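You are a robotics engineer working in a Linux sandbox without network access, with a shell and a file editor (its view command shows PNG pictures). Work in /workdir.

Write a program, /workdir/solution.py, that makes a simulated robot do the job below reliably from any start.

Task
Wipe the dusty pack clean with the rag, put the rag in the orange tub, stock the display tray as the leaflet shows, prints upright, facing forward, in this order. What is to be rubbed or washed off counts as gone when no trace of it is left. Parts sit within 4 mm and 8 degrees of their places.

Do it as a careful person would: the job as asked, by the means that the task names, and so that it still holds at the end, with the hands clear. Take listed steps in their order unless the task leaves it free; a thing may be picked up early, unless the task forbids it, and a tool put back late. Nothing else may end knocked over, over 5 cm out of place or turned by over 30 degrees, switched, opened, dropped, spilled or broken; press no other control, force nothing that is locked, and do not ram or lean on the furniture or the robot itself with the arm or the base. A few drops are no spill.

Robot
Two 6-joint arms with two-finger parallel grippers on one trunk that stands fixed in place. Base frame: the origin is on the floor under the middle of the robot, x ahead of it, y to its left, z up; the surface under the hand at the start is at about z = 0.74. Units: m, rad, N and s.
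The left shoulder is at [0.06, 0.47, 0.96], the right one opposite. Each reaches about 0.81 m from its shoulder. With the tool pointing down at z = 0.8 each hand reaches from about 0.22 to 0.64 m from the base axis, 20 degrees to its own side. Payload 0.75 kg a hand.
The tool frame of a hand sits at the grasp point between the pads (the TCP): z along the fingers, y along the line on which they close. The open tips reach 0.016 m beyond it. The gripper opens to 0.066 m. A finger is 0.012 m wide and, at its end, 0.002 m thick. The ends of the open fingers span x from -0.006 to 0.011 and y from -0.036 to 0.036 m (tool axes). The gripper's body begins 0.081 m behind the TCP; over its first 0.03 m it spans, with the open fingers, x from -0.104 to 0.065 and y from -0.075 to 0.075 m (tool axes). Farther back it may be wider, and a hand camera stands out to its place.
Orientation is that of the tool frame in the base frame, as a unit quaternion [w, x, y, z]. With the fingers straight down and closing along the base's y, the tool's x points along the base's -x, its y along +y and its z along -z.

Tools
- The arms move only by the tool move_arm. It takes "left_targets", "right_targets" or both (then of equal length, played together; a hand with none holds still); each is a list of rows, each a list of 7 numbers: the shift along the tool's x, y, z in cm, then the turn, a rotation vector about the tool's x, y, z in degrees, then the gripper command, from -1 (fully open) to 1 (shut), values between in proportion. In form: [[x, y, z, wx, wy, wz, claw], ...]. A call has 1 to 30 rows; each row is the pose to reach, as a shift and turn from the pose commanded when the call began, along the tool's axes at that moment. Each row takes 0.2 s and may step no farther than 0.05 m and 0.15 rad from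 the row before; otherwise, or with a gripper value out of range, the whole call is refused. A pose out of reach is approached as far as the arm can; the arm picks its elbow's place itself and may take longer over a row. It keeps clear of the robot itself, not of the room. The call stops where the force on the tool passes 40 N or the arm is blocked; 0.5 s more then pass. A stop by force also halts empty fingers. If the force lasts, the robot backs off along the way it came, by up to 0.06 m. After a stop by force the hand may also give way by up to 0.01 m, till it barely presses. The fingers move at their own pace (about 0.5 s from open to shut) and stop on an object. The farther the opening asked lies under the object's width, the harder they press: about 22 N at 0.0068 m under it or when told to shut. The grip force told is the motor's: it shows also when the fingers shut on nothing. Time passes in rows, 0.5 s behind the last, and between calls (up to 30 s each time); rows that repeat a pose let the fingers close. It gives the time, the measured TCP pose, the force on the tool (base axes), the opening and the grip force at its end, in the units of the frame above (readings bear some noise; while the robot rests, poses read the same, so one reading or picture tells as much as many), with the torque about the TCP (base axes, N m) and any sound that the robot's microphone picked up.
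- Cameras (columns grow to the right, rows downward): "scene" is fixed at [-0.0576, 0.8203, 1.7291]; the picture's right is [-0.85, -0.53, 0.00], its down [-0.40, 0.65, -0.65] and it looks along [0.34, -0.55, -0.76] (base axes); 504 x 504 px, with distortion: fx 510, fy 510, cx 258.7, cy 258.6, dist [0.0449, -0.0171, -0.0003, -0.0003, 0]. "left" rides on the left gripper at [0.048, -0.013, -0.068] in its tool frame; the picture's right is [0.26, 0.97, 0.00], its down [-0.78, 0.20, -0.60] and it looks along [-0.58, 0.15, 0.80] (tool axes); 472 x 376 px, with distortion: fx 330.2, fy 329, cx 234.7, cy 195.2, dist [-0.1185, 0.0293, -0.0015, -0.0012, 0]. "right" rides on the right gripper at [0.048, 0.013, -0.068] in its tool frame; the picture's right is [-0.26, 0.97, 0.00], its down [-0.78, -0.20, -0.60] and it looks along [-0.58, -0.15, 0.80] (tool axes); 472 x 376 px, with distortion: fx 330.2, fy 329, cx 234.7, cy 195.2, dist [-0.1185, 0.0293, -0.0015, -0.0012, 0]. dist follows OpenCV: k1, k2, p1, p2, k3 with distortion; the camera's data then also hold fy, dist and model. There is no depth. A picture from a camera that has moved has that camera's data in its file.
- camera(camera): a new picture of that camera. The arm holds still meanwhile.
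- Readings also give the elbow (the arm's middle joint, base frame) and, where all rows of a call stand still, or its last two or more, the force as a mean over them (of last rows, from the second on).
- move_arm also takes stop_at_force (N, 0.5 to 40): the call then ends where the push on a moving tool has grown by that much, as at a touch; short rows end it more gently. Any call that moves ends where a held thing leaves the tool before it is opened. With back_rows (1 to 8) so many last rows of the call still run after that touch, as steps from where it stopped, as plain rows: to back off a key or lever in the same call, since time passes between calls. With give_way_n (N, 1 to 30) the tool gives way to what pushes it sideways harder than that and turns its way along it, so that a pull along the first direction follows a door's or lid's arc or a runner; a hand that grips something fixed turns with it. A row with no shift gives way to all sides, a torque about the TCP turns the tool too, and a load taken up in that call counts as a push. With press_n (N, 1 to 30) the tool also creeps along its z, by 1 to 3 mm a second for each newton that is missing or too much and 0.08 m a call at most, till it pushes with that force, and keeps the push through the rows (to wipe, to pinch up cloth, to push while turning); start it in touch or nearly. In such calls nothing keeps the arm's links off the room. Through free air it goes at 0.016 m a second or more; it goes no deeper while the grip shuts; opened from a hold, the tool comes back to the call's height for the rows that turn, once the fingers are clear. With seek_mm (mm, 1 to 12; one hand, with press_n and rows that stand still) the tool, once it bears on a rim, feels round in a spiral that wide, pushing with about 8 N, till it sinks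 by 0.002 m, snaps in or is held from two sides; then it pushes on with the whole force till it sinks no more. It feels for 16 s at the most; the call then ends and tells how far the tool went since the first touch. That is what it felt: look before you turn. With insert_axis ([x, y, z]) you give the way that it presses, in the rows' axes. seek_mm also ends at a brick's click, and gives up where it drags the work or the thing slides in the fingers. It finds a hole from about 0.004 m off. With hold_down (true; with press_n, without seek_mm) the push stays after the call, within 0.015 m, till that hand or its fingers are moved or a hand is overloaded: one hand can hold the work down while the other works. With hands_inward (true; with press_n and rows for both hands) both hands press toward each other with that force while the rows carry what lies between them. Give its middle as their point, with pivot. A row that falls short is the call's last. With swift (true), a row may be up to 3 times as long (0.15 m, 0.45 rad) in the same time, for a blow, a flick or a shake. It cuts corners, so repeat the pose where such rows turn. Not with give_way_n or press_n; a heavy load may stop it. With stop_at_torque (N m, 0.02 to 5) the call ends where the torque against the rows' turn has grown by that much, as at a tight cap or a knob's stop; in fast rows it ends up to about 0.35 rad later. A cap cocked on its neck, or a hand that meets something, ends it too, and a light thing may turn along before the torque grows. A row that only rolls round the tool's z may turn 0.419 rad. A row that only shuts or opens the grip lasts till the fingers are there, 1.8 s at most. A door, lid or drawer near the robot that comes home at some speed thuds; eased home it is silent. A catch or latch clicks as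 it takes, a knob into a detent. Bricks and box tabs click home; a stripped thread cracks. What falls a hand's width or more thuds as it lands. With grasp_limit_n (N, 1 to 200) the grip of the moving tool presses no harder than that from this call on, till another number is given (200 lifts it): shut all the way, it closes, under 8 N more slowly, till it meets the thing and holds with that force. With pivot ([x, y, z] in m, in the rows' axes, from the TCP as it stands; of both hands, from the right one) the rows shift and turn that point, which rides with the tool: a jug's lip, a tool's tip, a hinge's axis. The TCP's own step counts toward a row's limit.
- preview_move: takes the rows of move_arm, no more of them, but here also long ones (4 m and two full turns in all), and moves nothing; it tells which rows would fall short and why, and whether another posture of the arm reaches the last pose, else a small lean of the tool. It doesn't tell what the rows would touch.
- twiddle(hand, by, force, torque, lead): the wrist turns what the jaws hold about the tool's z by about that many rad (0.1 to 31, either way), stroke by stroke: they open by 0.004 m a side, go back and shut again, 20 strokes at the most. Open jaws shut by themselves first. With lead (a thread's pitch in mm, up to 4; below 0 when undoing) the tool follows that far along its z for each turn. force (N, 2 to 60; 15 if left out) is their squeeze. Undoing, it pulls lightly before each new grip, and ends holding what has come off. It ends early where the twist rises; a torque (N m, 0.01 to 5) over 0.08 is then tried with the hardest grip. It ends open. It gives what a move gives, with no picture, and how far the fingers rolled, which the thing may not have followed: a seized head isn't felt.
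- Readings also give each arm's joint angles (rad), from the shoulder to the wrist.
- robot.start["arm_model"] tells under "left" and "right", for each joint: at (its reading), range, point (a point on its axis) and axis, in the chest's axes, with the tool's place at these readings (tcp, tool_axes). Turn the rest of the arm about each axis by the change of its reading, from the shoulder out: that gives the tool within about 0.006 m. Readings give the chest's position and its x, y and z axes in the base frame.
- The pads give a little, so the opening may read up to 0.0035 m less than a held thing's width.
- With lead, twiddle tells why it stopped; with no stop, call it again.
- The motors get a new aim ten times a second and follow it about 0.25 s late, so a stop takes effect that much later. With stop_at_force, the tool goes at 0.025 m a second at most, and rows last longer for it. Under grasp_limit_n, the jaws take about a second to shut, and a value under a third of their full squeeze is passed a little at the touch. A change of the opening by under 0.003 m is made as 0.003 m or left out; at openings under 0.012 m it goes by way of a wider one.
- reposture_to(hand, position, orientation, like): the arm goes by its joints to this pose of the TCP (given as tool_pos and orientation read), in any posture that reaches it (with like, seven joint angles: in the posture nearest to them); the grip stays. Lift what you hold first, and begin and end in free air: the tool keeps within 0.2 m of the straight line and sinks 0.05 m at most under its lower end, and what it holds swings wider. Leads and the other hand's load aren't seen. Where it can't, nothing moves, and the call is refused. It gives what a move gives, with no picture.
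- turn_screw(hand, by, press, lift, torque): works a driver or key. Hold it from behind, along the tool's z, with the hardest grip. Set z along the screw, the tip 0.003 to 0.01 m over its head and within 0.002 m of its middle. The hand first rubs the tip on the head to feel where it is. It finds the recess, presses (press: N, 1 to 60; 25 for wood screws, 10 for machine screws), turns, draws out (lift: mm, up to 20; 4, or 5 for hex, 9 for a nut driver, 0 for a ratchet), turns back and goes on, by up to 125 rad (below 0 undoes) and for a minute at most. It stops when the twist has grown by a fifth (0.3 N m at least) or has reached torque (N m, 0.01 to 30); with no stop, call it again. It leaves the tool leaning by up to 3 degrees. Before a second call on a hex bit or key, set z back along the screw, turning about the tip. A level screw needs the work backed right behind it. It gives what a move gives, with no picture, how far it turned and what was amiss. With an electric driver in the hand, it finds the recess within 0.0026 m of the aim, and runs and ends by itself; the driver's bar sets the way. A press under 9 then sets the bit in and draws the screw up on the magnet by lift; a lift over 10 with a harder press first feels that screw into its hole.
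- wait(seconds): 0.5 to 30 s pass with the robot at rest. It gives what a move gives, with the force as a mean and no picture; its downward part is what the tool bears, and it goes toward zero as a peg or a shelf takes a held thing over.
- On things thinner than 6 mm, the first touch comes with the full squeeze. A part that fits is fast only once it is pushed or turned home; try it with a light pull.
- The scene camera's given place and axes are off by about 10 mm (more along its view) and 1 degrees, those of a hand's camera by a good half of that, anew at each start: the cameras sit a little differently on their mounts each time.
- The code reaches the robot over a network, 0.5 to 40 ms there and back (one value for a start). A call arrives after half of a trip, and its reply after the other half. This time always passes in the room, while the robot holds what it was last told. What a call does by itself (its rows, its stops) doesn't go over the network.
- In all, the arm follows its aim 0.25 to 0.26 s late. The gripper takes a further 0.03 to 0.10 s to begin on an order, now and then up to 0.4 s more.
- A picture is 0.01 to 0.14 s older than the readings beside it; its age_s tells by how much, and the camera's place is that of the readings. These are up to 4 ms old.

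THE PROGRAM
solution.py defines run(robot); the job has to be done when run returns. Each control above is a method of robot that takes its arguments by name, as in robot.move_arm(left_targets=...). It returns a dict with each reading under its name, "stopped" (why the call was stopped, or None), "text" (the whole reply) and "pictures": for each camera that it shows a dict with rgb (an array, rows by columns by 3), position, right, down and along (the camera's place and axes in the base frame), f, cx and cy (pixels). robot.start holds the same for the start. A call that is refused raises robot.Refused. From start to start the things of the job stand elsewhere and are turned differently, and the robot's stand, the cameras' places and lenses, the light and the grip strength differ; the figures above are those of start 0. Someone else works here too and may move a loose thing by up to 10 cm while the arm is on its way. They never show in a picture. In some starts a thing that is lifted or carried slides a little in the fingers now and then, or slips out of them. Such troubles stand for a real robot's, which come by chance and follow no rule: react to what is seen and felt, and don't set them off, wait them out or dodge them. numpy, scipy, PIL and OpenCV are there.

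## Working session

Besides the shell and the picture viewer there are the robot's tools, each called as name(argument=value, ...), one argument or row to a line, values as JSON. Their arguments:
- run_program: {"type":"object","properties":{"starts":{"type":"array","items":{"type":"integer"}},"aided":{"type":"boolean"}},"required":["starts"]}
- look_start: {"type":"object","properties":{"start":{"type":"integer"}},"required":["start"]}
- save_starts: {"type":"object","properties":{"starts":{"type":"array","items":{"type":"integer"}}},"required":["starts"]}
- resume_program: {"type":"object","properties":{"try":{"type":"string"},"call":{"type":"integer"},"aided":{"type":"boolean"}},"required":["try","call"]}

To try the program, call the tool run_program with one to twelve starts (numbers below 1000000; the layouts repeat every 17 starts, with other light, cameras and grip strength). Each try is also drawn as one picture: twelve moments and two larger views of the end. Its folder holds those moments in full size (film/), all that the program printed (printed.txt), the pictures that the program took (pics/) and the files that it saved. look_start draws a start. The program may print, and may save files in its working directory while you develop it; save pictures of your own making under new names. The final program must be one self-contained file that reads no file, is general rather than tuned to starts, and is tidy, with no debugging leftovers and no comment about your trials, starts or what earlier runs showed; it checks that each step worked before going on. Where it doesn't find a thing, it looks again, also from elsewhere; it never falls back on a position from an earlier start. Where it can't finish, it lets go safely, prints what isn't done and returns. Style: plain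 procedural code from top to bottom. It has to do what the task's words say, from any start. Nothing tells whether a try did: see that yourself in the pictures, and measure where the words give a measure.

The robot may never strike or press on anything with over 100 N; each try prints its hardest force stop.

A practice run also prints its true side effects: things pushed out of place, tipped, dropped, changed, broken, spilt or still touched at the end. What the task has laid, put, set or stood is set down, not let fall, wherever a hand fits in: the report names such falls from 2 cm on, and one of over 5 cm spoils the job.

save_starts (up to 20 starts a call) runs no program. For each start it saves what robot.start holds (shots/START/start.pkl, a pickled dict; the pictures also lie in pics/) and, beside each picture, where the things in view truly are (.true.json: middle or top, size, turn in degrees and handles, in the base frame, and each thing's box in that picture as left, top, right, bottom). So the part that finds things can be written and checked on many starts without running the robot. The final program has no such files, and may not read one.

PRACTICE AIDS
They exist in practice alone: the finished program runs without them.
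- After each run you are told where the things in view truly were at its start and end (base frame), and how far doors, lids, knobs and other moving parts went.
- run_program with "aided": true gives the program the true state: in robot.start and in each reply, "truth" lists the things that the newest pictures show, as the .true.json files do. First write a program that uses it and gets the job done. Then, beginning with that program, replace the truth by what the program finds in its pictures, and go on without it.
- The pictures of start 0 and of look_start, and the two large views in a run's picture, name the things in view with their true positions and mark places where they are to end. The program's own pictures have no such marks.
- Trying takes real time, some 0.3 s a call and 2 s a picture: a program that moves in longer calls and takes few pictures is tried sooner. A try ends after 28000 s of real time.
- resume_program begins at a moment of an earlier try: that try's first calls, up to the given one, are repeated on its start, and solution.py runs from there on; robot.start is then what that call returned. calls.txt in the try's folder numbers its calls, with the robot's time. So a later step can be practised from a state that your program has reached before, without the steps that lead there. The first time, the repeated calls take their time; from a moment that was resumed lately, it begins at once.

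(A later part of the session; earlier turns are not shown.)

run_program(
  starts=[3001,3005,3009,3011,3002,3004,3010,3012],
  aided=true,
)

```text
start 3001: the program ran to its end; ended at 440 s after 251 calls; force stops 0; side effects: none; picture: runs/022_start3001/film.png
truly, at the start (base frame, m): rag middle [0.282, 0.062, 0.752], its own corners [[0.368, 0.116, 0.747], [0.309, 0.059, 0.743], [0.225, -0.028, 0.743], [0.238, 0.119, 0.743]], 50% lying open; dusty pack middle [0.469, 0.073, 0.804], turned -90.0 degrees; display tray middle [0.359, -0.154, 0.767], turned -179.0 degrees; purple rack middle [0.476, -0.597, 0.767], turned 52.0 degrees; new sweet cracker pack middle [0.505, 0.173, 0.804], turned -90.0 degrees; new sweet cracker pack middle [0.541, 0.173, 0.804], turned -90.0 degrees; new sweet cracker pack middle [0.577, 0.073, 0.804], turned -90.0 degrees; purple price ticket middle [0.251, -0.342, 0.785], turned -84.0 degrees; blue rack middle [0.467, -0.422, 0.767], turned 84.0 degrees; new salted cracker pack middle [0.469, 0.173, 0.804], turned -90.0 degrees; new salted cracker pack middle [0.505, 0.073, 0.804], turned -90.0 degrees; new salted cracker pack middle [0.541, 0.073, 0.804], turned -90.0 degrees; new salted cracker pack middle [0.577, 0.173, 0.804], turned -90.0 degrees; blue price ticket middle [0.259, -0.421, 0.785], turned -84.0 degrees; red sign middle [0.272, -0.53, 0.83], turned -84.0 degrees; delivery insert middle [0.514, 0.123, 0.767], turned -90.0 degrees
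truly, at the end (base frame, m): rag middle [0.282, 0.062, 0.752], its own corners [[0.368, 0.116, 0.747], [0.309, 0.059, 0.743], [0.225, -0.028, 0.743], [0.238, 0.119, 0.743]], 50% lying open; dusty pack middle [0.474, 0.061, 0.814], turned -101.0 degrees; tub top [0.295, 0.272, 0.744], turned -95.0 degrees; display tray middle [0.359, -0.156, 0.767], turned -179.0 degrees; purple rack middle [0.476, -0.597, 0.767], turned 52.0 degrees; new sweet cracker pack middle [0.506, 0.173, 0.804], turned -90.0 degrees; new sweet cracker pack middle [0.487, 0.135, 0.856], turned -89.0 degrees; new sweet cracker pack middle [0.614, 0.066, 0.788], turned -88.0 degrees; purple price ticket middle [0.41, -0.044, 0.805], turned -179.0 degrees; blue rack middle [0.467, -0.422, 0.767], turned 84.0 degrees; new salted cracker pack middle [0.465, 0.174, 0.806], turned -90.0 degrees; new salted cracker pack middle [0.505, 0.073, 0.804], turned -90.0 degrees; new salted cracker pack middle [0.541, 0.073, 0.804], turned -90.0 degrees; new salted cracker pack middle [0.578, 0.172, 0.804], turned -90.0 degrees; blue price ticket middle [0.306, -0.046, 0.805], turned -179.0 degrees; red sign middle [0.36, -0.271, 0.85], turned -179.0 degrees

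start 3005: the program ran to its end; ended at 368 s after 219 calls; force stops 0; side effects: ct sweet is still touched; ct sweet is still touched; ct salted is still touched; picture: runs/022_start3005/film.png
truly, at the start (base frame, m): rag middle [0.332, 0.112, 0.752], its own corners [[0.418, 0.166, 0.747], [0.359, 0.109, 0.743], [0.275, 0.022, 0.743], [0.288, 0.169, 0.743]], 50% lying open; dusty pack middle [0.513, 0.148, 0.804], turned -93.0 degrees; tub top [0.35, 0.269, 0.744], turned -89.0 degrees; display tray middle [0.439, -0.092, 0.767], turned -90.0 degrees; purple rack middle [0.606, -0.473, 0.767], turned 118.0 degrees; new sweet cracker pack middle [0.555, 0.246, 0.804], turned -93.0 degrees; new sweet cracker pack middle [0.591, 0.244, 0.804], turned -93.0 degrees; new sweet cracker pack middle [0.621, 0.142, 0.804], turned -93.0 degrees; purple price ticket middle [0.337, -0.298, 0.785], turned -76.0 degrees; blue rack middle [0.55, -0.295, 0.767], turned -95.0 degrees; new salted cracker pack middle [0.519, 0.248, 0.804], turned -93.0 degrees; new salted cracker pack middle [0.549, 0.146, 0.804], turned -93.0 degrees; new salted cracker pack middle [0.585, 0.144, 0.804], turned -93.0 degrees; new salted cracker pack middle [0.627, 0.242, 0.804], turned -93.0 degrees; blue price ticket middle [0.357, -0.376, 0.785], turned -76.0 degrees; red sign middle [0.387, -0.482, 0.83], turned -76.0 degrees
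truly, at the end (base frame, m): rag middle [0.332, 0.112, 0.752], its own corners [[0.418, 0.166, 0.747], [0.359, 0.109, 0.743], [0.276, 0.022, 0.743], [0.288, 0.17, 0.743]], 50% lying open; dusty pack middle [0.414, 0.081, 0.749], turned -66.0 degrees; tub top [0.35, 0.269, 0.744], turned -89.0 degrees; display tray middle [0.44, -0.091, 0.767], turned -90.0 degrees; purple rack middle [0.606, -0.473, 0.767], turned 118.0 degrees; new sweet cracker pack middle [0.559, 0.246, 0.804], turned -94.0 degrees; new sweet cracker pack middle [0.601, 0.231, 0.812], turned -106.0 degrees; new sweet cracker pack middle [0.621, 0.141, 0.805], turned -94.0 degrees; purple price ticket middle [0.329, -0.037, 0.805], turned -90.0 degrees; blue rack middle [0.55, -0.295, 0.767], turned -95.0 degrees; new salted cracker pack middle [0.523, 0.249, 0.804], turned -94.0 degrees; new salted cracker pack middle [0.552, 0.147, 0.804], turned -94.0 degrees; new salted cracker pack middle [0.585, 0.144, 0.805], turned -94.0 degrees; new salted cracker pack middle [0.631, 0.241, 0.804], turned -94.0 degrees; blue price ticket middle [0.328, -0.141, 0.805], turned -91.0 degrees; red sign middle [0.552, -0.091, 0.85], turned -90.0 degrees
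n61 trouble the left arm cannot reach that far

start 3009: the program ran to its end; ended at 370 s after 214 calls; force stops 0; side effects: none; picture: runs/022_start3009/film.png
truly, at the start (base frame, m): rag middle [0.282, 0.112, 0.752], its own corners [[0.368, 0.166, 0.747], [0.309, 0.109, 0.743], [0.225, 0.022, 0.743], [0.238, 0.169, 0.743]], 50% lying open; dusty pack middle [0.465, 0.125, 0.804], turned -88.0 degrees; tub top [0.311, 0.27, 0.744], turned -92.0 degrees; display tray middle [0.436, -0.084, 0.767], turned -83.0 degrees; purple rack middle [0.474, -0.574, 0.767], turned -155.0 degrees; new sweet cracker pack middle [0.497, 0.227, 0.804], turned -88.0 degrees; new sweet cracker pack middle [0.533, 0.228, 0.804], turned -88.0 degrees; new sweet cracker pack middle [0.573, 0.13, 0.804], turned -88.0 degrees; purple price ticket middle [0.318, -0.274, 0.785], turned -104.0 degrees; blue rack middle [0.49, -0.313, 0.767], turned -105.0 degrees; new salted cracker pack middle [0.461, 0.225, 0.804], turned -88.0 degrees; new salted cracker pack middle [0.501, 0.127, 0.804], turned -88.0 degrees; new salted cracker pack middle [0.537, 0.128, 0.804], turned -88.0 degrees; new salted cracker pack middle [0.569, 0.23, 0.804], turned -88.0 degrees; blue price ticket middle [0.299, -0.352, 0.785], turned -104.0 degrees; red sign middle [0.274, -0.459, 0.83], turned -104.0 degrees
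truly, at the end (base frame, m): rag middle [0.28, 0.112, 0.752], its own corners [[0.358, 0.161, 0.744], [0.309, 0.11, 0.743], [0.225, 0.022, 0.743], [0.237, 0.169, 0.743]], 48% lying open; dusty pack middle [0.391, 0.115, 0.773], turned -93.0 degrees; tub top [0.311, 0.27, 0.744], turned -92.0 degrees; display tray middle [0.437, -0.083, 0.767], turned -83.0 degrees; purple rack middle [0.474, -0.574, 0.767], turned -155.0 degrees; new sweet cracker pack middle [0.492, 0.228, 0.806], turned -88.0 degrees; new sweet cracker pack middle [0.524, 0.228, 0.845], turned -88.0 degrees; new sweet cracker pack middle [0.606, 0.141, 0.791], turned -90.0 degrees; purple price ticket middle [0.319, -0.045, 0.805], turned -83.0 degrees; blue rack middle [0.49, -0.313, 0.767], turned -105.0 degrees; new salted cracker pack middle [0.461, 0.226, 0.804], turned -88.0 degrees; new salted cracker pack middle [0.501, 0.127, 0.804], turned -88.0 degrees; new salted cracker pack middle [0.537, 0.128, 0.804], turned -88.0 degrees; new salted cracker pack middle [0.569, 0.23, 0.804], turned -88.0 degrees; blue price ticket middle [0.332, -0.148, 0.805], turned -83.0 degrees; red sign middle [0.548, -0.069, 0.85], turned -83.0 degrees

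start 3011: the program ran to its end; ended at 363 s after 214 calls; force stops 0; side effects: none; picture: runs/022_start3011/film.png
truly, at the start (base frame, m): rag middle [0.282, 0.162, 0.752], its own corners [[0.368, 0.216, 0.747], [0.309, 0.159, 0.743], [0.225, 0.072, 0.743], [0.238, 0.219, 0.743]], 50% lying open; dusty pack middle [0.456, 0.17, 0.804], turned -91.0 degrees; tub top [0.306, 0.318, 0.744], turned -86.0 degrees; display tray middle [0.444, -0.036, 0.767], turned -98.0 degrees; purple rack middle [0.551, -0.495, 0.767], turned -155.0 degrees; new sweet cracker pack middle [0.494, 0.27, 0.804], turned -91.0 degrees; new sweet cracker pack middle [0.53, 0.27, 0.804], turned -91.0 degrees; new sweet cracker pack middle [0.564, 0.169, 0.804], turned -91.0 degrees; purple price ticket middle [0.259, -0.274, 0.785], turned -86.0 degrees; blue rack middle [0.485, -0.248, 0.767], turned -87.0 degrees; new salted cracker pack middle [0.458, 0.27, 0.804], turned -91.0 degrees; new salted cracker pack middle [0.492, 0.17, 0.804], turned -91.0 degrees; new salted cracker pack middle [0.528, 0.17, 0.804], turned -91.0 degrees; new salted cracker pack middle [0.566, 0.269, 0.804], turned -91.0 degrees; blue price ticket middle [0.265, -0.353, 0.785], turned -86.0 degrees; red sign middle [0.275, -0.463, 0.83], turned -86.0 degrees
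truly, at the end (base frame, m): rag middle [0.282, 0.162, 0.752], its own corners [[0.368, 0.216, 0.747], [0.309, 0.159, 0.743], [0.225, 0.072, 0.743], [0.238, 0.219, 0.743]], 50% lying open; dusty pack middle [0.456, 0.17, 0.804], turned -91.0 degrees; tub top [0.306, 0.318, 0.744], turned -86.0 degrees; display tray middle [0.445, -0.036, 0.767], turned -99.0 degrees; purple rack middle [0.551, -0.495, 0.767], turned -155.0 degrees; new sweet cracker pack middle [0.489, 0.271, 0.806], turned -91.0 degrees; new sweet cracker pack middle [0.52, 0.264, 0.845], turned -91.0 degrees; new sweet cracker pack middle [0.499, 0.056, 0.803], turned -146.0 degrees; purple price ticket middle [0.342, 0.032, 0.805], turned -99.0 degrees; blue rack middle [0.485, -0.248, 0.767], turned -87.0 degrees; new salted cracker pack middle [0.457, 0.271, 0.804], turned -91.0 degrees; new salted cracker pack middle [0.492, 0.171, 0.804], turned -91.0 degrees; new salted cracker pack middle [0.528, 0.169, 0.804], turned -91.0 degrees; new salted cracker pack middle [0.566, 0.269, 0.804], turned -91.0 degrees; blue price ticket middle [0.326, -0.07, 0.805], turned -99.0 degrees; red sign middle [0.556, -0.053, 0.85], turned -99.0 degrees

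start 3002: the program ran to its end; ended at 375 s after 208 calls; force stops 0; side effects: none; picture: runs/022_start3002/film.png
truly, at the start (base frame, m): rag middle [0.282, 0.062, 0.752], its own corners [[0.368, 0.116, 0.747], [0.309, 0.059, 0.743], [0.225, -0.028, 0.743], [0.238, 0.119, 0.743]], 50% lying open; dusty pack middle [0.468, 0.065, 0.804], turned -83.0 degrees; tub top [0.306, 0.241, 0.744], turned -86.0 degrees; display tray middle [0.462, -0.147, 0.767], turned -96.0 degrees; purple rack middle [0.595, -0.592, 0.767], turned 110.0 degrees; new sweet cracker pack middle [0.491, 0.168, 0.804], turned -83.0 degrees; new sweet cracker pack middle [0.527, 0.173, 0.804], turned -83.0 degrees; new sweet cracker pack middle [0.575, 0.078, 0.804], turned -83.0 degrees; purple price ticket middle [0.248, -0.37, 0.785], turned -80.0 degrees; blue rack middle [0.434, -0.399, 0.767], turned -91.0 degrees; new salted cracker pack middle [0.455, 0.164, 0.804], turned -83.0 degrees; new salted cracker pack middle [0.504, 0.069, 0.804], turned -83.0 degrees; new salted cracker pack middle [0.539, 0.074, 0.804], turned -83.0 degrees; new salted cracker pack middle [0.563, 0.178, 0.804], turned -83.0 degrees; blue price ticket middle [0.263, -0.449, 0.785], turned -80.0 degrees; red sign middle [0.285, -0.557, 0.83], turned -80.0 degrees
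truly, at the end (base frame, m): rag middle [0.282, 0.062, 0.752], its own corners [[0.368, 0.116, 0.747], [0.309, 0.059, 0.743], [0.225, -0.028, 0.743], [0.238, 0.119, 0.743]], 50% lying open; dusty pack middle [0.464, 0.064, 0.806], turned -83.0 degrees; tub top [0.306, 0.241, 0.744], turned -86.0 degrees; display tray middle [0.462, -0.147, 0.767], turned -96.0 degrees; purple rack middle [0.595, -0.592, 0.767], turned 110.0 degrees; new sweet cracker pack middle [0.491, 0.17, 0.804], turned -83.0 degrees; new sweet cracker pack middle [0.526, 0.174, 0.805], turned -83.0 degrees; new sweet cracker pack middle [0.507, 0.025, 0.848], turned -89.0 degrees; purple price ticket middle [0.268, -0.313, 0.741], turned -84.0 degrees; blue rack middle [0.444, -0.371, 0.767], turned -93.0 degrees; new salted cracker pack middle [0.455, 0.164, 0.804], turned -83.0 degrees; new salted cracker pack middle [0.504, 0.07, 0.804], turned -83.0 degrees; new salted cracker pack middle [0.54, 0.074, 0.804], turned -83.0 degrees; new salted cracker pack middle [0.563, 0.178, 0.804], turned -83.0 degrees; blue price ticket middle [0.263, -0.448, 0.785], turned -80.0 degrees; red sign middle [0.234, -0.595, 0.748], turned -6.0 degrees
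n51 trouble left

start 3004: the program ran to its end; ended at 358 s after 204 calls; force stops 0; side effects: none; picture: runs/022_start3004/film.png
truly, at the start (base frame, m): rag middle [0.282, 0.112, 0.752], its own corners [[0.368, 0.166, 0.747], [0.309, 0.109, 0.743], [0.225, 0.022, 0.743], [0.238, 0.169, 0.743]], 50% lying open; dusty pack middle [0.455, 0.156, 0.804], turned -93.0 degrees; tub top [0.303, 0.316, 0.744], turned -97.0 degrees; display tray middle [0.464, -0.085, 0.767], turned -86.0 degrees; purple rack middle [0.525, -0.451, 0.767], turned -15.0 degrees; new sweet cracker pack middle [0.496, 0.254, 0.804], turned -93.0 degrees; new sweet cracker pack middle [0.532, 0.252, 0.804], turned -93.0 degrees; new sweet cracker pack middle [0.563, 0.15, 0.804], turned -93.0 degrees; purple price ticket middle [0.295, -0.261, 0.785], turned -80.0 degrees; blue rack middle [0.471, -0.287, 0.767], turned -91.0 degrees; new salted cracker pack middle [0.461, 0.256, 0.804], turned -93.0 degrees; new salted cracker pack middle [0.491, 0.154, 0.804], turned -93.0 degrees; new salted cracker pack middle [0.527, 0.152, 0.804], turned -93.0 degrees; new salted cracker pack middle [0.568, 0.25, 0.804], turned -93.0 degrees; blue price ticket middle [0.309, -0.34, 0.785], turned -80.0 degrees; red sign middle [0.33, -0.448, 0.83], turned -80.0 degrees
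truly, at the end (base frame, m): rag middle [0.281, 0.112, 0.751], its own corners [[0.368, 0.165, 0.742], [0.308, 0.109, 0.743], [0.226, 0.022, 0.743], [0.234, 0.167, 0.743]], 51% lying open; dusty pack middle [0.354, 0.158, 0.757], turned 162.0 degrees; tub top [0.302, 0.317, 0.744], turned -98.0 degrees; display tray middle [0.464, -0.086, 0.767], turned -86.0 degrees; purple rack middle [0.525, -0.451, 0.767], turned -15.0 degrees; new sweet cracker pack middle [0.497, 0.254, 0.804], turned -93.0 degrees; new sweet cracker pack middle [0.46, 0.13, 0.813], turned -179.0 degrees; new sweet cracker pack middle [0.566, 0.067, 0.768], turned 98.0 degrees; purple price ticket middle [0.335, -0.218, 0.741], turned -82.0 degrees; blue rack middle [0.465, -0.295, 0.767], turned -90.0 degrees; new salted cracker pack middle [0.461, 0.257, 0.804], turned -93.0 degrees; new salted cracker pack middle [0.491, 0.154, 0.804], turned -93.0 degrees; new salted cracker pack middle [0.527, 0.154, 0.804], turned -93.0 degrees; new salted cracker pack middle [0.569, 0.25, 0.804], turned -93.0 degrees; blue price ticket middle [0.307, -0.34, 0.785], turned -80.0 degrees; red sign middle [0.315, -0.449, 0.774], turned -66.0 degrees
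n31 trouble right

start 3010: the program ran to its end; ended at 403 s after 232 calls; force stops 0; side effects: none; picture: runs/022_start3010/film.png
truly, at the start (base frame, m): rag middle [0.282, 0.112, 0.752], its own corners [[0.368, 0.166, 0.747], [0.309, 0.109, 0.743], [0.225, 0.022, 0.743], [0.238, 0.169, 0.743]], 50% lying open; dusty pack middle [0.472, 0.136, 0.804], turned -82.0 degrees; tub top [0.303, 0.267, 0.744], turned -93.0 degrees; display tray middle [0.422, -0.093, 0.767], turned -86.0 degrees; purple rack middle [0.423, -0.511, 0.767], turned 107.0 degrees; new sweet cracker pack middle [0.493, 0.24, 0.804], turned -82.0 degrees; new sweet cracker pack middle [0.528, 0.245, 0.804], turned -82.0 degrees; new sweet cracker pack middle [0.578, 0.152, 0.804], turned -82.0 degrees; purple price ticket middle [0.276, -0.261, 0.785], turned -90.0 degrees; blue rack middle [0.466, -0.318, 0.767], turned 86.0 degrees; new salted cracker pack middle [0.457, 0.235, 0.804], turned -82.0 degrees; new salted cracker pack middle [0.507, 0.141, 0.804], turned -82.0 degrees; new salted cracker pack middle [0.543, 0.146, 0.804], turned -82.0 degrees; new salted cracker pack middle [0.564, 0.251, 0.804], turned -82.0 degrees; blue price ticket middle [0.276, -0.341, 0.785], turned -90.0 degrees; red sign middle [0.279, -0.451, 0.83], turned -90.0 degrees
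truly, at the end (base frame, m): rag middle [0.282, 0.112, 0.752], its own corners [[0.368, 0.166, 0.747], [0.309, 0.109, 0.743], [0.225, 0.022, 0.743], [0.238, 0.169, 0.743]], 50% lying open; dusty pack middle [0.465, 0.149, 0.819], turned -78.0 degrees; tub top [0.303, 0.267, 0.744], turned -93.0 degrees; display tray middle [0.422, -0.093, 0.767], turned -86.0 degrees; purple rack middle [0.423, -0.511, 0.767], turned 107.0 degrees; new sweet cracker pack middle [0.493, 0.241, 0.804], turned -82.0 degrees; new sweet cracker pack middle [0.528, 0.247, 0.804], turned -82.0 degrees; new sweet cracker pack middle [0.588, 0.129, 0.815], turned -96.0 degrees; purple price ticket middle [0.268, -0.088, 0.741], turned 100.0 degrees; blue rack middle [0.397, -0.326, 0.767], turned 98.0 degrees; new salted cracker pack middle [0.457, 0.236, 0.804], turned -82.0 degrees; new salted cracker pack middle [0.507, 0.141, 0.804], turned -82.0 degrees; new salted cracker pack middle [0.543, 0.147, 0.804], turned -82.0 degrees; new salted cracker pack middle [0.564, 0.251, 0.804], turned -82.0 degrees; blue price ticket middle [0.222, -0.332, 0.749], turned -120.0 degrees; red sign middle [0.241, -0.433, 0.753], turned -68.0 degrees

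start 3012: the program ran to its end; ended at 422 s after 225 calls; force stops 0; side effects: ct ticket sweet on the floor; picture: runs/022_start3012/film.png
truly, at the start (base frame, m): rag middle [0.282, 0.062, 0.752], its own corners [[0.368, 0.116, 0.747], [0.309, 0.059, 0.743], [0.225, -0.028, 0.743], [0.238, 0.119, 0.743]], 50% lying open; dusty pack middle [0.474, 0.067, 0.804], turned -89.0 degrees; tub top [0.321, 0.222, 0.744], turned -91.0 degrees; display tray middle [0.428, -0.122, 0.767], turned -90.0 degrees; purple rack middle [0.589, -0.563, 0.767], turned 102.0 degrees; new sweet cracker pack middle [0.508, 0.167, 0.804], turned -89.0 degrees; new sweet cracker pack middle [0.544, 0.168, 0.804], turned -89.0 degrees; new sweet cracker pack middle [0.582, 0.068, 0.804], turned -89.0 degrees; purple price ticket middle [0.247, -0.337, 0.785], turned -80.0 degrees; blue rack middle [0.463, -0.368, 0.767], turned 134.0 degrees; new salted cracker pack middle [0.472, 0.167, 0.804], turned -89.0 degrees; new salted cracker pack middle [0.51, 0.067, 0.804], turned -89.0 degrees; new salted cracker pack middle [0.546, 0.068, 0.804], turned -89.0 degrees; new salted cracker pack middle [0.58, 0.168, 0.804], turned -89.0 degrees; blue price ticket middle [0.261, -0.416, 0.785], turned -80.0 degrees; red sign middle [0.281, -0.524, 0.83], turned -80.0 degrees
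truly, at the end (base frame, m): rag middle [0.282, 0.062, 0.751], its own corners [[0.368, 0.115, 0.745], [0.309, 0.059, 0.743], [0.226, -0.028, 0.743], [0.237, 0.118, 0.743]], 51% lying open; dusty pack middle [0.367, 0.08, 0.755], turned 178.0 degrees; tub top [0.32, 0.225, 0.744], turned -90.0 degrees; display tray middle [0.428, -0.122, 0.767], turned -90.0 degrees; purple rack middle [0.589, -0.563, 0.767], turned 102.0 degrees; new sweet cracker pack middle [0.508, 0.166, 0.804], turned -89.0 degrees; new sweet cracker pack middle [0.503, 0.126, 0.848], turned -87.0 degrees; new sweet cracker pack middle [0.583, 0.068, 0.804], turned -89.0 degrees; blue rack middle [0.443, -0.359, 0.767], turned 124.0 degrees; new salted cracker pack middle [0.467, 0.166, 0.806], turned -89.0 degrees; new salted cracker pack middle [0.511, 0.067, 0.804], turned -89.0 degrees; new salted cracker pack middle [0.547, 0.068, 0.804], turned -89.0 degrees; new salted cracker pack middle [0.58, 0.168, 0.804], turned -89.0 degrees; blue price ticket middle [0.34, -0.322, 0.741], turned -85.0 degrees; red sign middle [0.207, -0.603, 0.741], turned -17.0 degrees; ticket block middle [0.265, -0.435, 0.757], turned -80.0 degrees
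```

```bash
cd /workdir && wc -l src/*.py && cat src/s1*.py src/s2*.py
```

```text
  184 src/s1_geom.py
  133 src/s2_shapes.py
  412 src/s3_est.py
  281 src/s4_motion.py
  222 src/s5_find.py
  259 src/s6_grip.py
  151 src/s7_wipe.py
  279 src/s8_stock.py
   69 src/s9_run.py
 1990 total
"""Wipe the dusty pack, put the rag in the tub and stock the display tray.

The left arm wipes and takes the packs out of their carton. The right arm sets the
racks, takes each pack over in mid-air, and plugs in the sign and the tickets.
One Kalman filter holds the errors of both arms and of the cameras together with the
poses of all things; every picture corrects it by the outlines and prints it shows.

A thing's own frame has x to its right, y to its back and z up. Units: m, rad, N, s.
"""
from types import SimpleNamespace

import cv2
import numpy as np
from numpy.linalg import inv, norm
from scipy.spatial import ConvexHull
from scipy.spatial.distance import cdist

S = SimpleNamespace()
TABLE = 0.74
DEG = np.pi / 180
SIDE = {"left": 1, "right": -1}
OTHER = {"left": "right", "right": "left"}


class Trouble(Exception):
    """A step did not work."""


class Moved(Trouble):
    """A thing is no longer where it was seen."""


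class Lost(Trouble):
    """A thing that was let go does not rest where it should."""


class Dropped(Trouble):
    """What a hand held has left it."""


# ---------------------------------------------------------------- geometry

def turn(w):
    return cv2.Rodrigues(np.array(w, float))[0]


def turn_of(R):
    return cv2.Rodrigues(np.ascontiguousarray(R[:3, :3]))[0].ravel()


def pose(p=(0, 0, 0), R=None):
    M = np.eye(4)
    M[:3, 3] = p
    if R is not None:
        M[:3, :3] = R[:3, :3]
    return M


def shift(x=0.0, y=0.0, z=0.0):
    return pose((x, y, z))


def rx(a):
    return pose(R=turn((a, 0, 0)))


def ry(a):
    return pose(R=turn((0, a, 0)))


def rz(a):
    return pose(R=turn((0, 0, a)))


def nudge(d):
    return pose(d[:3], turn(d[3:]))


def nudge_of(M):
    return np.r_[M[:3, 3], turn_of(M)]


def apply(M, X):
    return np.asarray(X, float) @ M[:3, :3].T + M[:3, 3]


def adjoint(M):
    R, (x, y, z) = M[:3, :3], M[:3, 3]
    A = np.zeros((6, 6))
    A[:3, :3] = A[3:, 3:] = R
    A[:3, 3:] = np.array([[0, -z, y], [z, 0, -x], [-y, x, 0]]) @ R
    return A


def wrap(a):
    return (a + np.pi) % (2 * np.pi) - np.pi


def unit(v):
    return v / (norm(v, axis=-1, keepdims=True) + 1e-12)


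def ramp(v, low, high):
    return np.clip((v - low) / (high - low), 0, 1).astype(np.float32)


def on_table(x, y, yaw):
    return shift(x, y, TABLE) @ rz(yaw)


def yaw_of(M):
    return np.arctan2(M[1, 0], M[0, 0])


def between(A, B, share):
    """The pose that share of the way from A to B."""
    return A @ nudge(share * nudge_of(inv(A) @ B))


def from_quaternion(q):
    v = np.array(q[1:], float)
    return turn(unit(v) * 2 * np.arctan2(norm(v), q[0]))


def to_quaternion(M):
    R = M[:3, :3]
    skew = np.array([R[2, 1] - R[1, 2], R[0, 2] - R[2, 0], R[1, 0] - R[0, 1]])
    K = np.block([[np.trace(R), skew], [skew[:, None], R + R.T - np.trace(R) * np.eye(3)]])
    return np.linalg.eigh(K)[1][:, -1].tolist()


# ---------------------------------------------------------------- the arms' kinematics

SHOULDER = {hand: np.array([0.06, 0.47 * side, 0.96]) for hand, side in SIDE.items()}
UPPER_ARM, FOREARM, HAND = np.array([0.0595, 0, 0.3]), 0.3, 0.1998
LOWEST = np.array([-3.05, -1.81, 0.035, -3.05, -1.83, -3.05])
HIGHEST = np.array([3.05, 1.22, 3.1, 3.05, 2.19, 3.05])
DOWN = np.diag([-1.0, 1, -1, 1])


def chain(hand, q):
    """The tool's pose, and a point on each joint's axis with its direction."""
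    links = {2: UPPER_ARM, 4: np.array([0, 0, FOREARM])}
    p, R, points, axes = SHOULDER[hand], np.eye(3), [], []
    for k in range(6):
        if k in links:
            p = p + R @ links[k]
        axis = np.array((0, 0, -SIDE[hand]) if k in (0, 3, 5) else (0, 1, 0), float)
        points.append(p)
        axes.append(R @ axis)
        R = R @ turn(axis * q[k])
    return pose(p + HAND * R[:, 2], R), np.array(points), np.array(axes)


def solve(hand, M, near=None):
    """Joint angles for a tool pose, elbow up; None where the wrist is too far."""
    w = M[:3, 3] - HAND * M[:3, 2] - SHOULDER[hand]
    upper, kink = norm(UPPER_ARM), np.arctan2(UPPER_ARM[0], UPPER_ARM[2])
    c = (w @ w - upper ** 2 - FOREARM ** 2) / (2 * upper * FOREARM)
    if abs(c) > 1:
        return None
    bend, heading, s = np.arccos(c), np.arctan2(w[1], w[0]), -SIDE[hand]
    lift = (np.arctan2(np.hypot(w[0], w[1]), w[2]) - kink
            - np.arctan2(FOREARM * np.sin(bend), upper + FOREARM * c))
    W = (turn((0, 0, heading)) @ turn((0, lift + bend + kink, 0))).T @ M[:3, :3]
    q = np.array([s * heading, lift, bend + kink, s * np.arctan2(W[1, 2], W[0, 2]),
                  np.arccos(np.clip(W[2, 2], -1, 1)), s * np.arctan2(W[2, 1], -W[2, 0])])
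    flipped = np.r_[q[:3], wrap(q[3] + np.pi), -q[4], wrap(q[5] + np.pi)]
    if near is not None and abs(flipped - near).sum() < abs(q - near).sum():
        return flipped
    return q


def gravity_torques(hand, q):
    """What the weight of the links puts on each joint, N m."""
    M, points, axes = chain(hand, q)
    masses = ((0.8, (points[1] + points[2]) / 2, 2), (0.9, (points[2] + points[4]) / 2, 3),
              (0.75, apply(M, (-0.01, 0, -0.125)), 6))
    torques = np.zeros(6)
    for mass, centre, joints in masses:
        d = centre - points[:joints]
        torques[:joints] -= 9.81 * mass * (d[:, 1] * axes[:joints, 0] - d[:, 0] * axes[:joints, 1])
    return torques


# ---------------------------------------------------------------- shapes, as convex parts in mm

def box(x0, x1, y0, y1, z0, z1):
    return [(x, y, z) for x in (x0, x1) for y in (y0, y1) for z in (z0, z1)]


def rounded(a, b, r, z):
    return [(sx * (a - r + r * np.cos(t)), sy * (b - r + r * np.sin(t)), z)
            for sx in (-1, 1) for sy in (-1, 1) for t in np.linspace(0, np.pi / 2, 4)]


def planes_of(parts):
    planes = [np.unique(ConvexHull(part).equations.round(7), axis=0) for part in parts]
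    most = max(len(p) for p in planes)
    return np.array([np.vstack([p] + [p[:1]] * (most - len(p))) for p in planes])


def shape(colour, outlined, plain=(), step=4.0, **traits):
    """A shape whose outlined parts have that colour; plain parts only hide and block.

    A search looks for the sought parts: strict is what a gap in their colour costs, apart what
    that colour round them costs. The arms keep clear of the solid parts; the hiding parts hide other things."""
    traits = {"sought": outlined, "strict": 1.0, "apart": 1.0, "front_only": False, "slack": 0.0005,
              "solid": [*outlined, *plain], "hiding": [*outlined, *plain], **traits}
    outlined, plain, sought, solid, hiding = (
        [np.array(part, float) / 1000 for part in parts]
        for parts in (outlined, plain, traits.pop("sought"), traits.pop("solid"), traits.pop("hiding")))
    points, along, face1, face2 = edge_samples(outlined, step / 1000)
    corners = np.vstack(solid)
    middle = (corners.min(0) + corners.max(0)) / 2
    return SimpleNamespace(colour=colour, outlined=outlined, planes=planes_of(outlined + plain), sought=sought,
                           points=points, along=along, face1=face1, face2=face2, solid=planes_of(solid),
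                           hiding=planes_of(hiding), middle=middle, radius=norm(corners - middle, axis=1).max(),
                           skin=np.vstack([corners, edge_samples(solid, 0.015)[0]]), **traits)


def edge_samples(parts, step):
    """Points along the parts' edges, with each edge's direction and the normals of its two faces."""
    samples = []
    for corners in parts:
        hull = ConvexHull(corners)
        for face, (triangle, neighbours) in enumerate(zip(hull.simplices, hull.neighbors)):
            for k, other in enumerate(neighbours):
                n1, n2 = hull.equations[face, :3], hull.equations[other, :3]
                a, b = corners[triangle[k - 1]], corners[triangle[k - 2]]
                count = round(norm(b - a) / step)
                if other > face and n1 @ n2 < 0.9999:
                    samples += [(a + (b - a) * (i + 0.5) / count, unit(b - a), n1, n2) for i in range(count)]
    return np.reshape(samples, (-1, 4, 3)).transpose(1, 0, 2)


def finger_parts(side):
    def section(z):
        t = (16 - z) / 46
        return [(x, side * y, z) for x in (-1.5 - 16 * t, 8.6 + 9.3 * t) for y in (4.3 * t, 1.6 + 20 * t)]
    return [section(16) + section(-24)], [section(-24) + section(-62)]


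def rack_parts(x=0):
    parts = [box(x - 48, x + 48, -86, 85.5, 0, 2), box(x - 48, x - 46.5, -79, 79, 0, 33),
             box(x + 46.5, x + 48, -79, 79, 0, 33)]
    profile = ((-4.5, 0), (6.6, 0), (-4.5, 10), (5.4, 47), (19.2, 47), (10.2, 54.3), (16.8, 54.3))
    for fin in range(5):
        parts.append([(x + dx, 36 * fin - 81.4 + y, z) for dx in (-44.3, 44.3) for y, z in profile])
    return parts


SOCKETS = {"purple ticket": (-52, -112.3), "blue ticket": (52, -112.3), "sign": (0, 112.3)}


def walls(a, b, thick, height):
    return [box(*sorted((s * a, s * (a - thick))), -b, b, 0, height) for s in (-1, 1)] + [
        box(-a, a, *sorted((s * b, s * (b - thick))), 0, height) for s in (-1, 1)]


def tray_shape():
    rim = sum((rounded(121.5 - inset, 107.5 - inset, 12.6 - inset, z)
               for inset, z in ((0.6, 47.8), (0, 49.8), (0.3, 52.9), (3.7, 55))), [])
    sockets = [box(x - 12, x + 12, y - 4.3, y + 4.3, 31.2, 54.4) for x, y in SOCKETS.values()]
    body = rounded(103, 87.8, 4, 0) + rounded(113, 97.8, 7, 48)
    return shape("grey", [rim] + sockets, [body], apart=3, solid=walls(121.5, 107.5, 11, 55) + sockets,
                 hiding=walls(121.5, 107.5, 10, 55))


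def tub_shape():
    body = rounded(73, 73, 14, 0) + rounded(77.5, 77.5, 17.7, 5) + rounded(79.2, 79.2, 17.7, 37)
    return shape("orange", [body], solid=walls(79, 79, 3, 37))


def pack_shape():
    """A pillow pack, known by the stripes on its two crinkled seals and the band across its front."""
    stripes = (  # y and z of each stripe's middle, and the slopes of its y along x and z
        (-0.8, 58.3, -0.22, -0.17), (-0.7, 59.8, 0.14, -0.05), (0.3, 60.0, 0.06, 0.14),
        (2.0, 58.7, 0.01, 0.11), (1.1, 58.9, -0.1, 0.06), (-0.3, 58.6, -0.05, -0.13),
        (-1.3, -58.1, -0.03, 0.18), (-0.9, -58.7, -0.06, 0.02), (-0.5, -58.4, 0.09, -0.02),
        (-0.7, -58.7, -0.07, 0.01), (0.3, -59.2, -0.01, 0.05), (-0.6, -59.2, -0.1, -0.06))
    corners = [(dx - 0.564 * dz, dy, dz) for dx in (-3.9, 3.9) for dy in (-0.3, 0.3) for dz in (-3.9, 3.9)]
    prints = [[(13.78 * (k % 6) - 31.9 + dx, y + dy + along * dx + up * dz, z + dz) for dx, dy, dz in corners]
              for k, (y, z, along, up) in enumerate(stripes)]
    band = ((-43.2, -1.6), (-30, -7.7), (-15, -7.3), (15, -7.1), (30, -7.8), (43.2, -1.1))
    for ends in zip(band, band[1:]):
        prints.append([(x, y + dy, z + 0.121 * x) for x, y in ends for dy in (-0.8, -0.3) for z in (-17.0, 8.9)])
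    crackers = [(r * np.cos(t), y, r * np.sin(t)) for t in np.arange(10) * np.pi / 5
                for r, y in ((42, -1), (42, 3), (27, -5.5), (30, 7))]
    pillow = box(-43, 43, -1, 1, -62, 62) + box(-28, 28, -9, 9, -38, 38)
    return shape("print", prints, [crackers], 5, sought=prints[:6], strict=0.3,
                 front_only=True, slack=0.0006, solid=[pillow],
                 hiding=[*prints[12:], crackers, box(-43, 43, -1, 1, 54.5, 63)])


def card_shape(colour, half_width, bottom, top):
    """A sign or a ticket: a plate on a flat stem."""
    return shape(colour, [box(-half_width, half_width, -1.5, 1.5, bottom, top), box(-9, 9, -1.5, 1.5, 0, bottom)],
                 step=3, strict=0.3, slack=0.0008)


def label_shape():
    """A ticket known by its white label, for where its outline is lost against the racks."""
    plate = [box(-28, 28, -1.4, 1.5, 25, 60), box(-9, 9, -1.4, 1.5, 0, 25)]
    return shape("label", [box(-23.3, 23.3, -1.6, -1.5, 28.5, 55)], plate, 2, front_only=True)


def leaflet_shape():
    sheet = [(x, y + dy, z) for x in (-210, 210) for dy in (0, 2) for y, z in ((0, 0), (134, 265))]
    return shape("white", [sheet], step=12, strict=0.4, solid=[sheet + box(-210, 210, 130, 134, 0, 2)])


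def stand_shape():
    """The robot's own stand and the feet of its arms, in the base frame."""
    feet = [[(60 + 78 * np.cos(t), y + 78 * np.sin(t), z) for t in np.arange(8) * np.pi / 4 for z in (835, 990)]
            for y in (-470, 470)]
    return shape(None, [], [box(-200, 172, -620, 620, 600, 835)] + feet)
```

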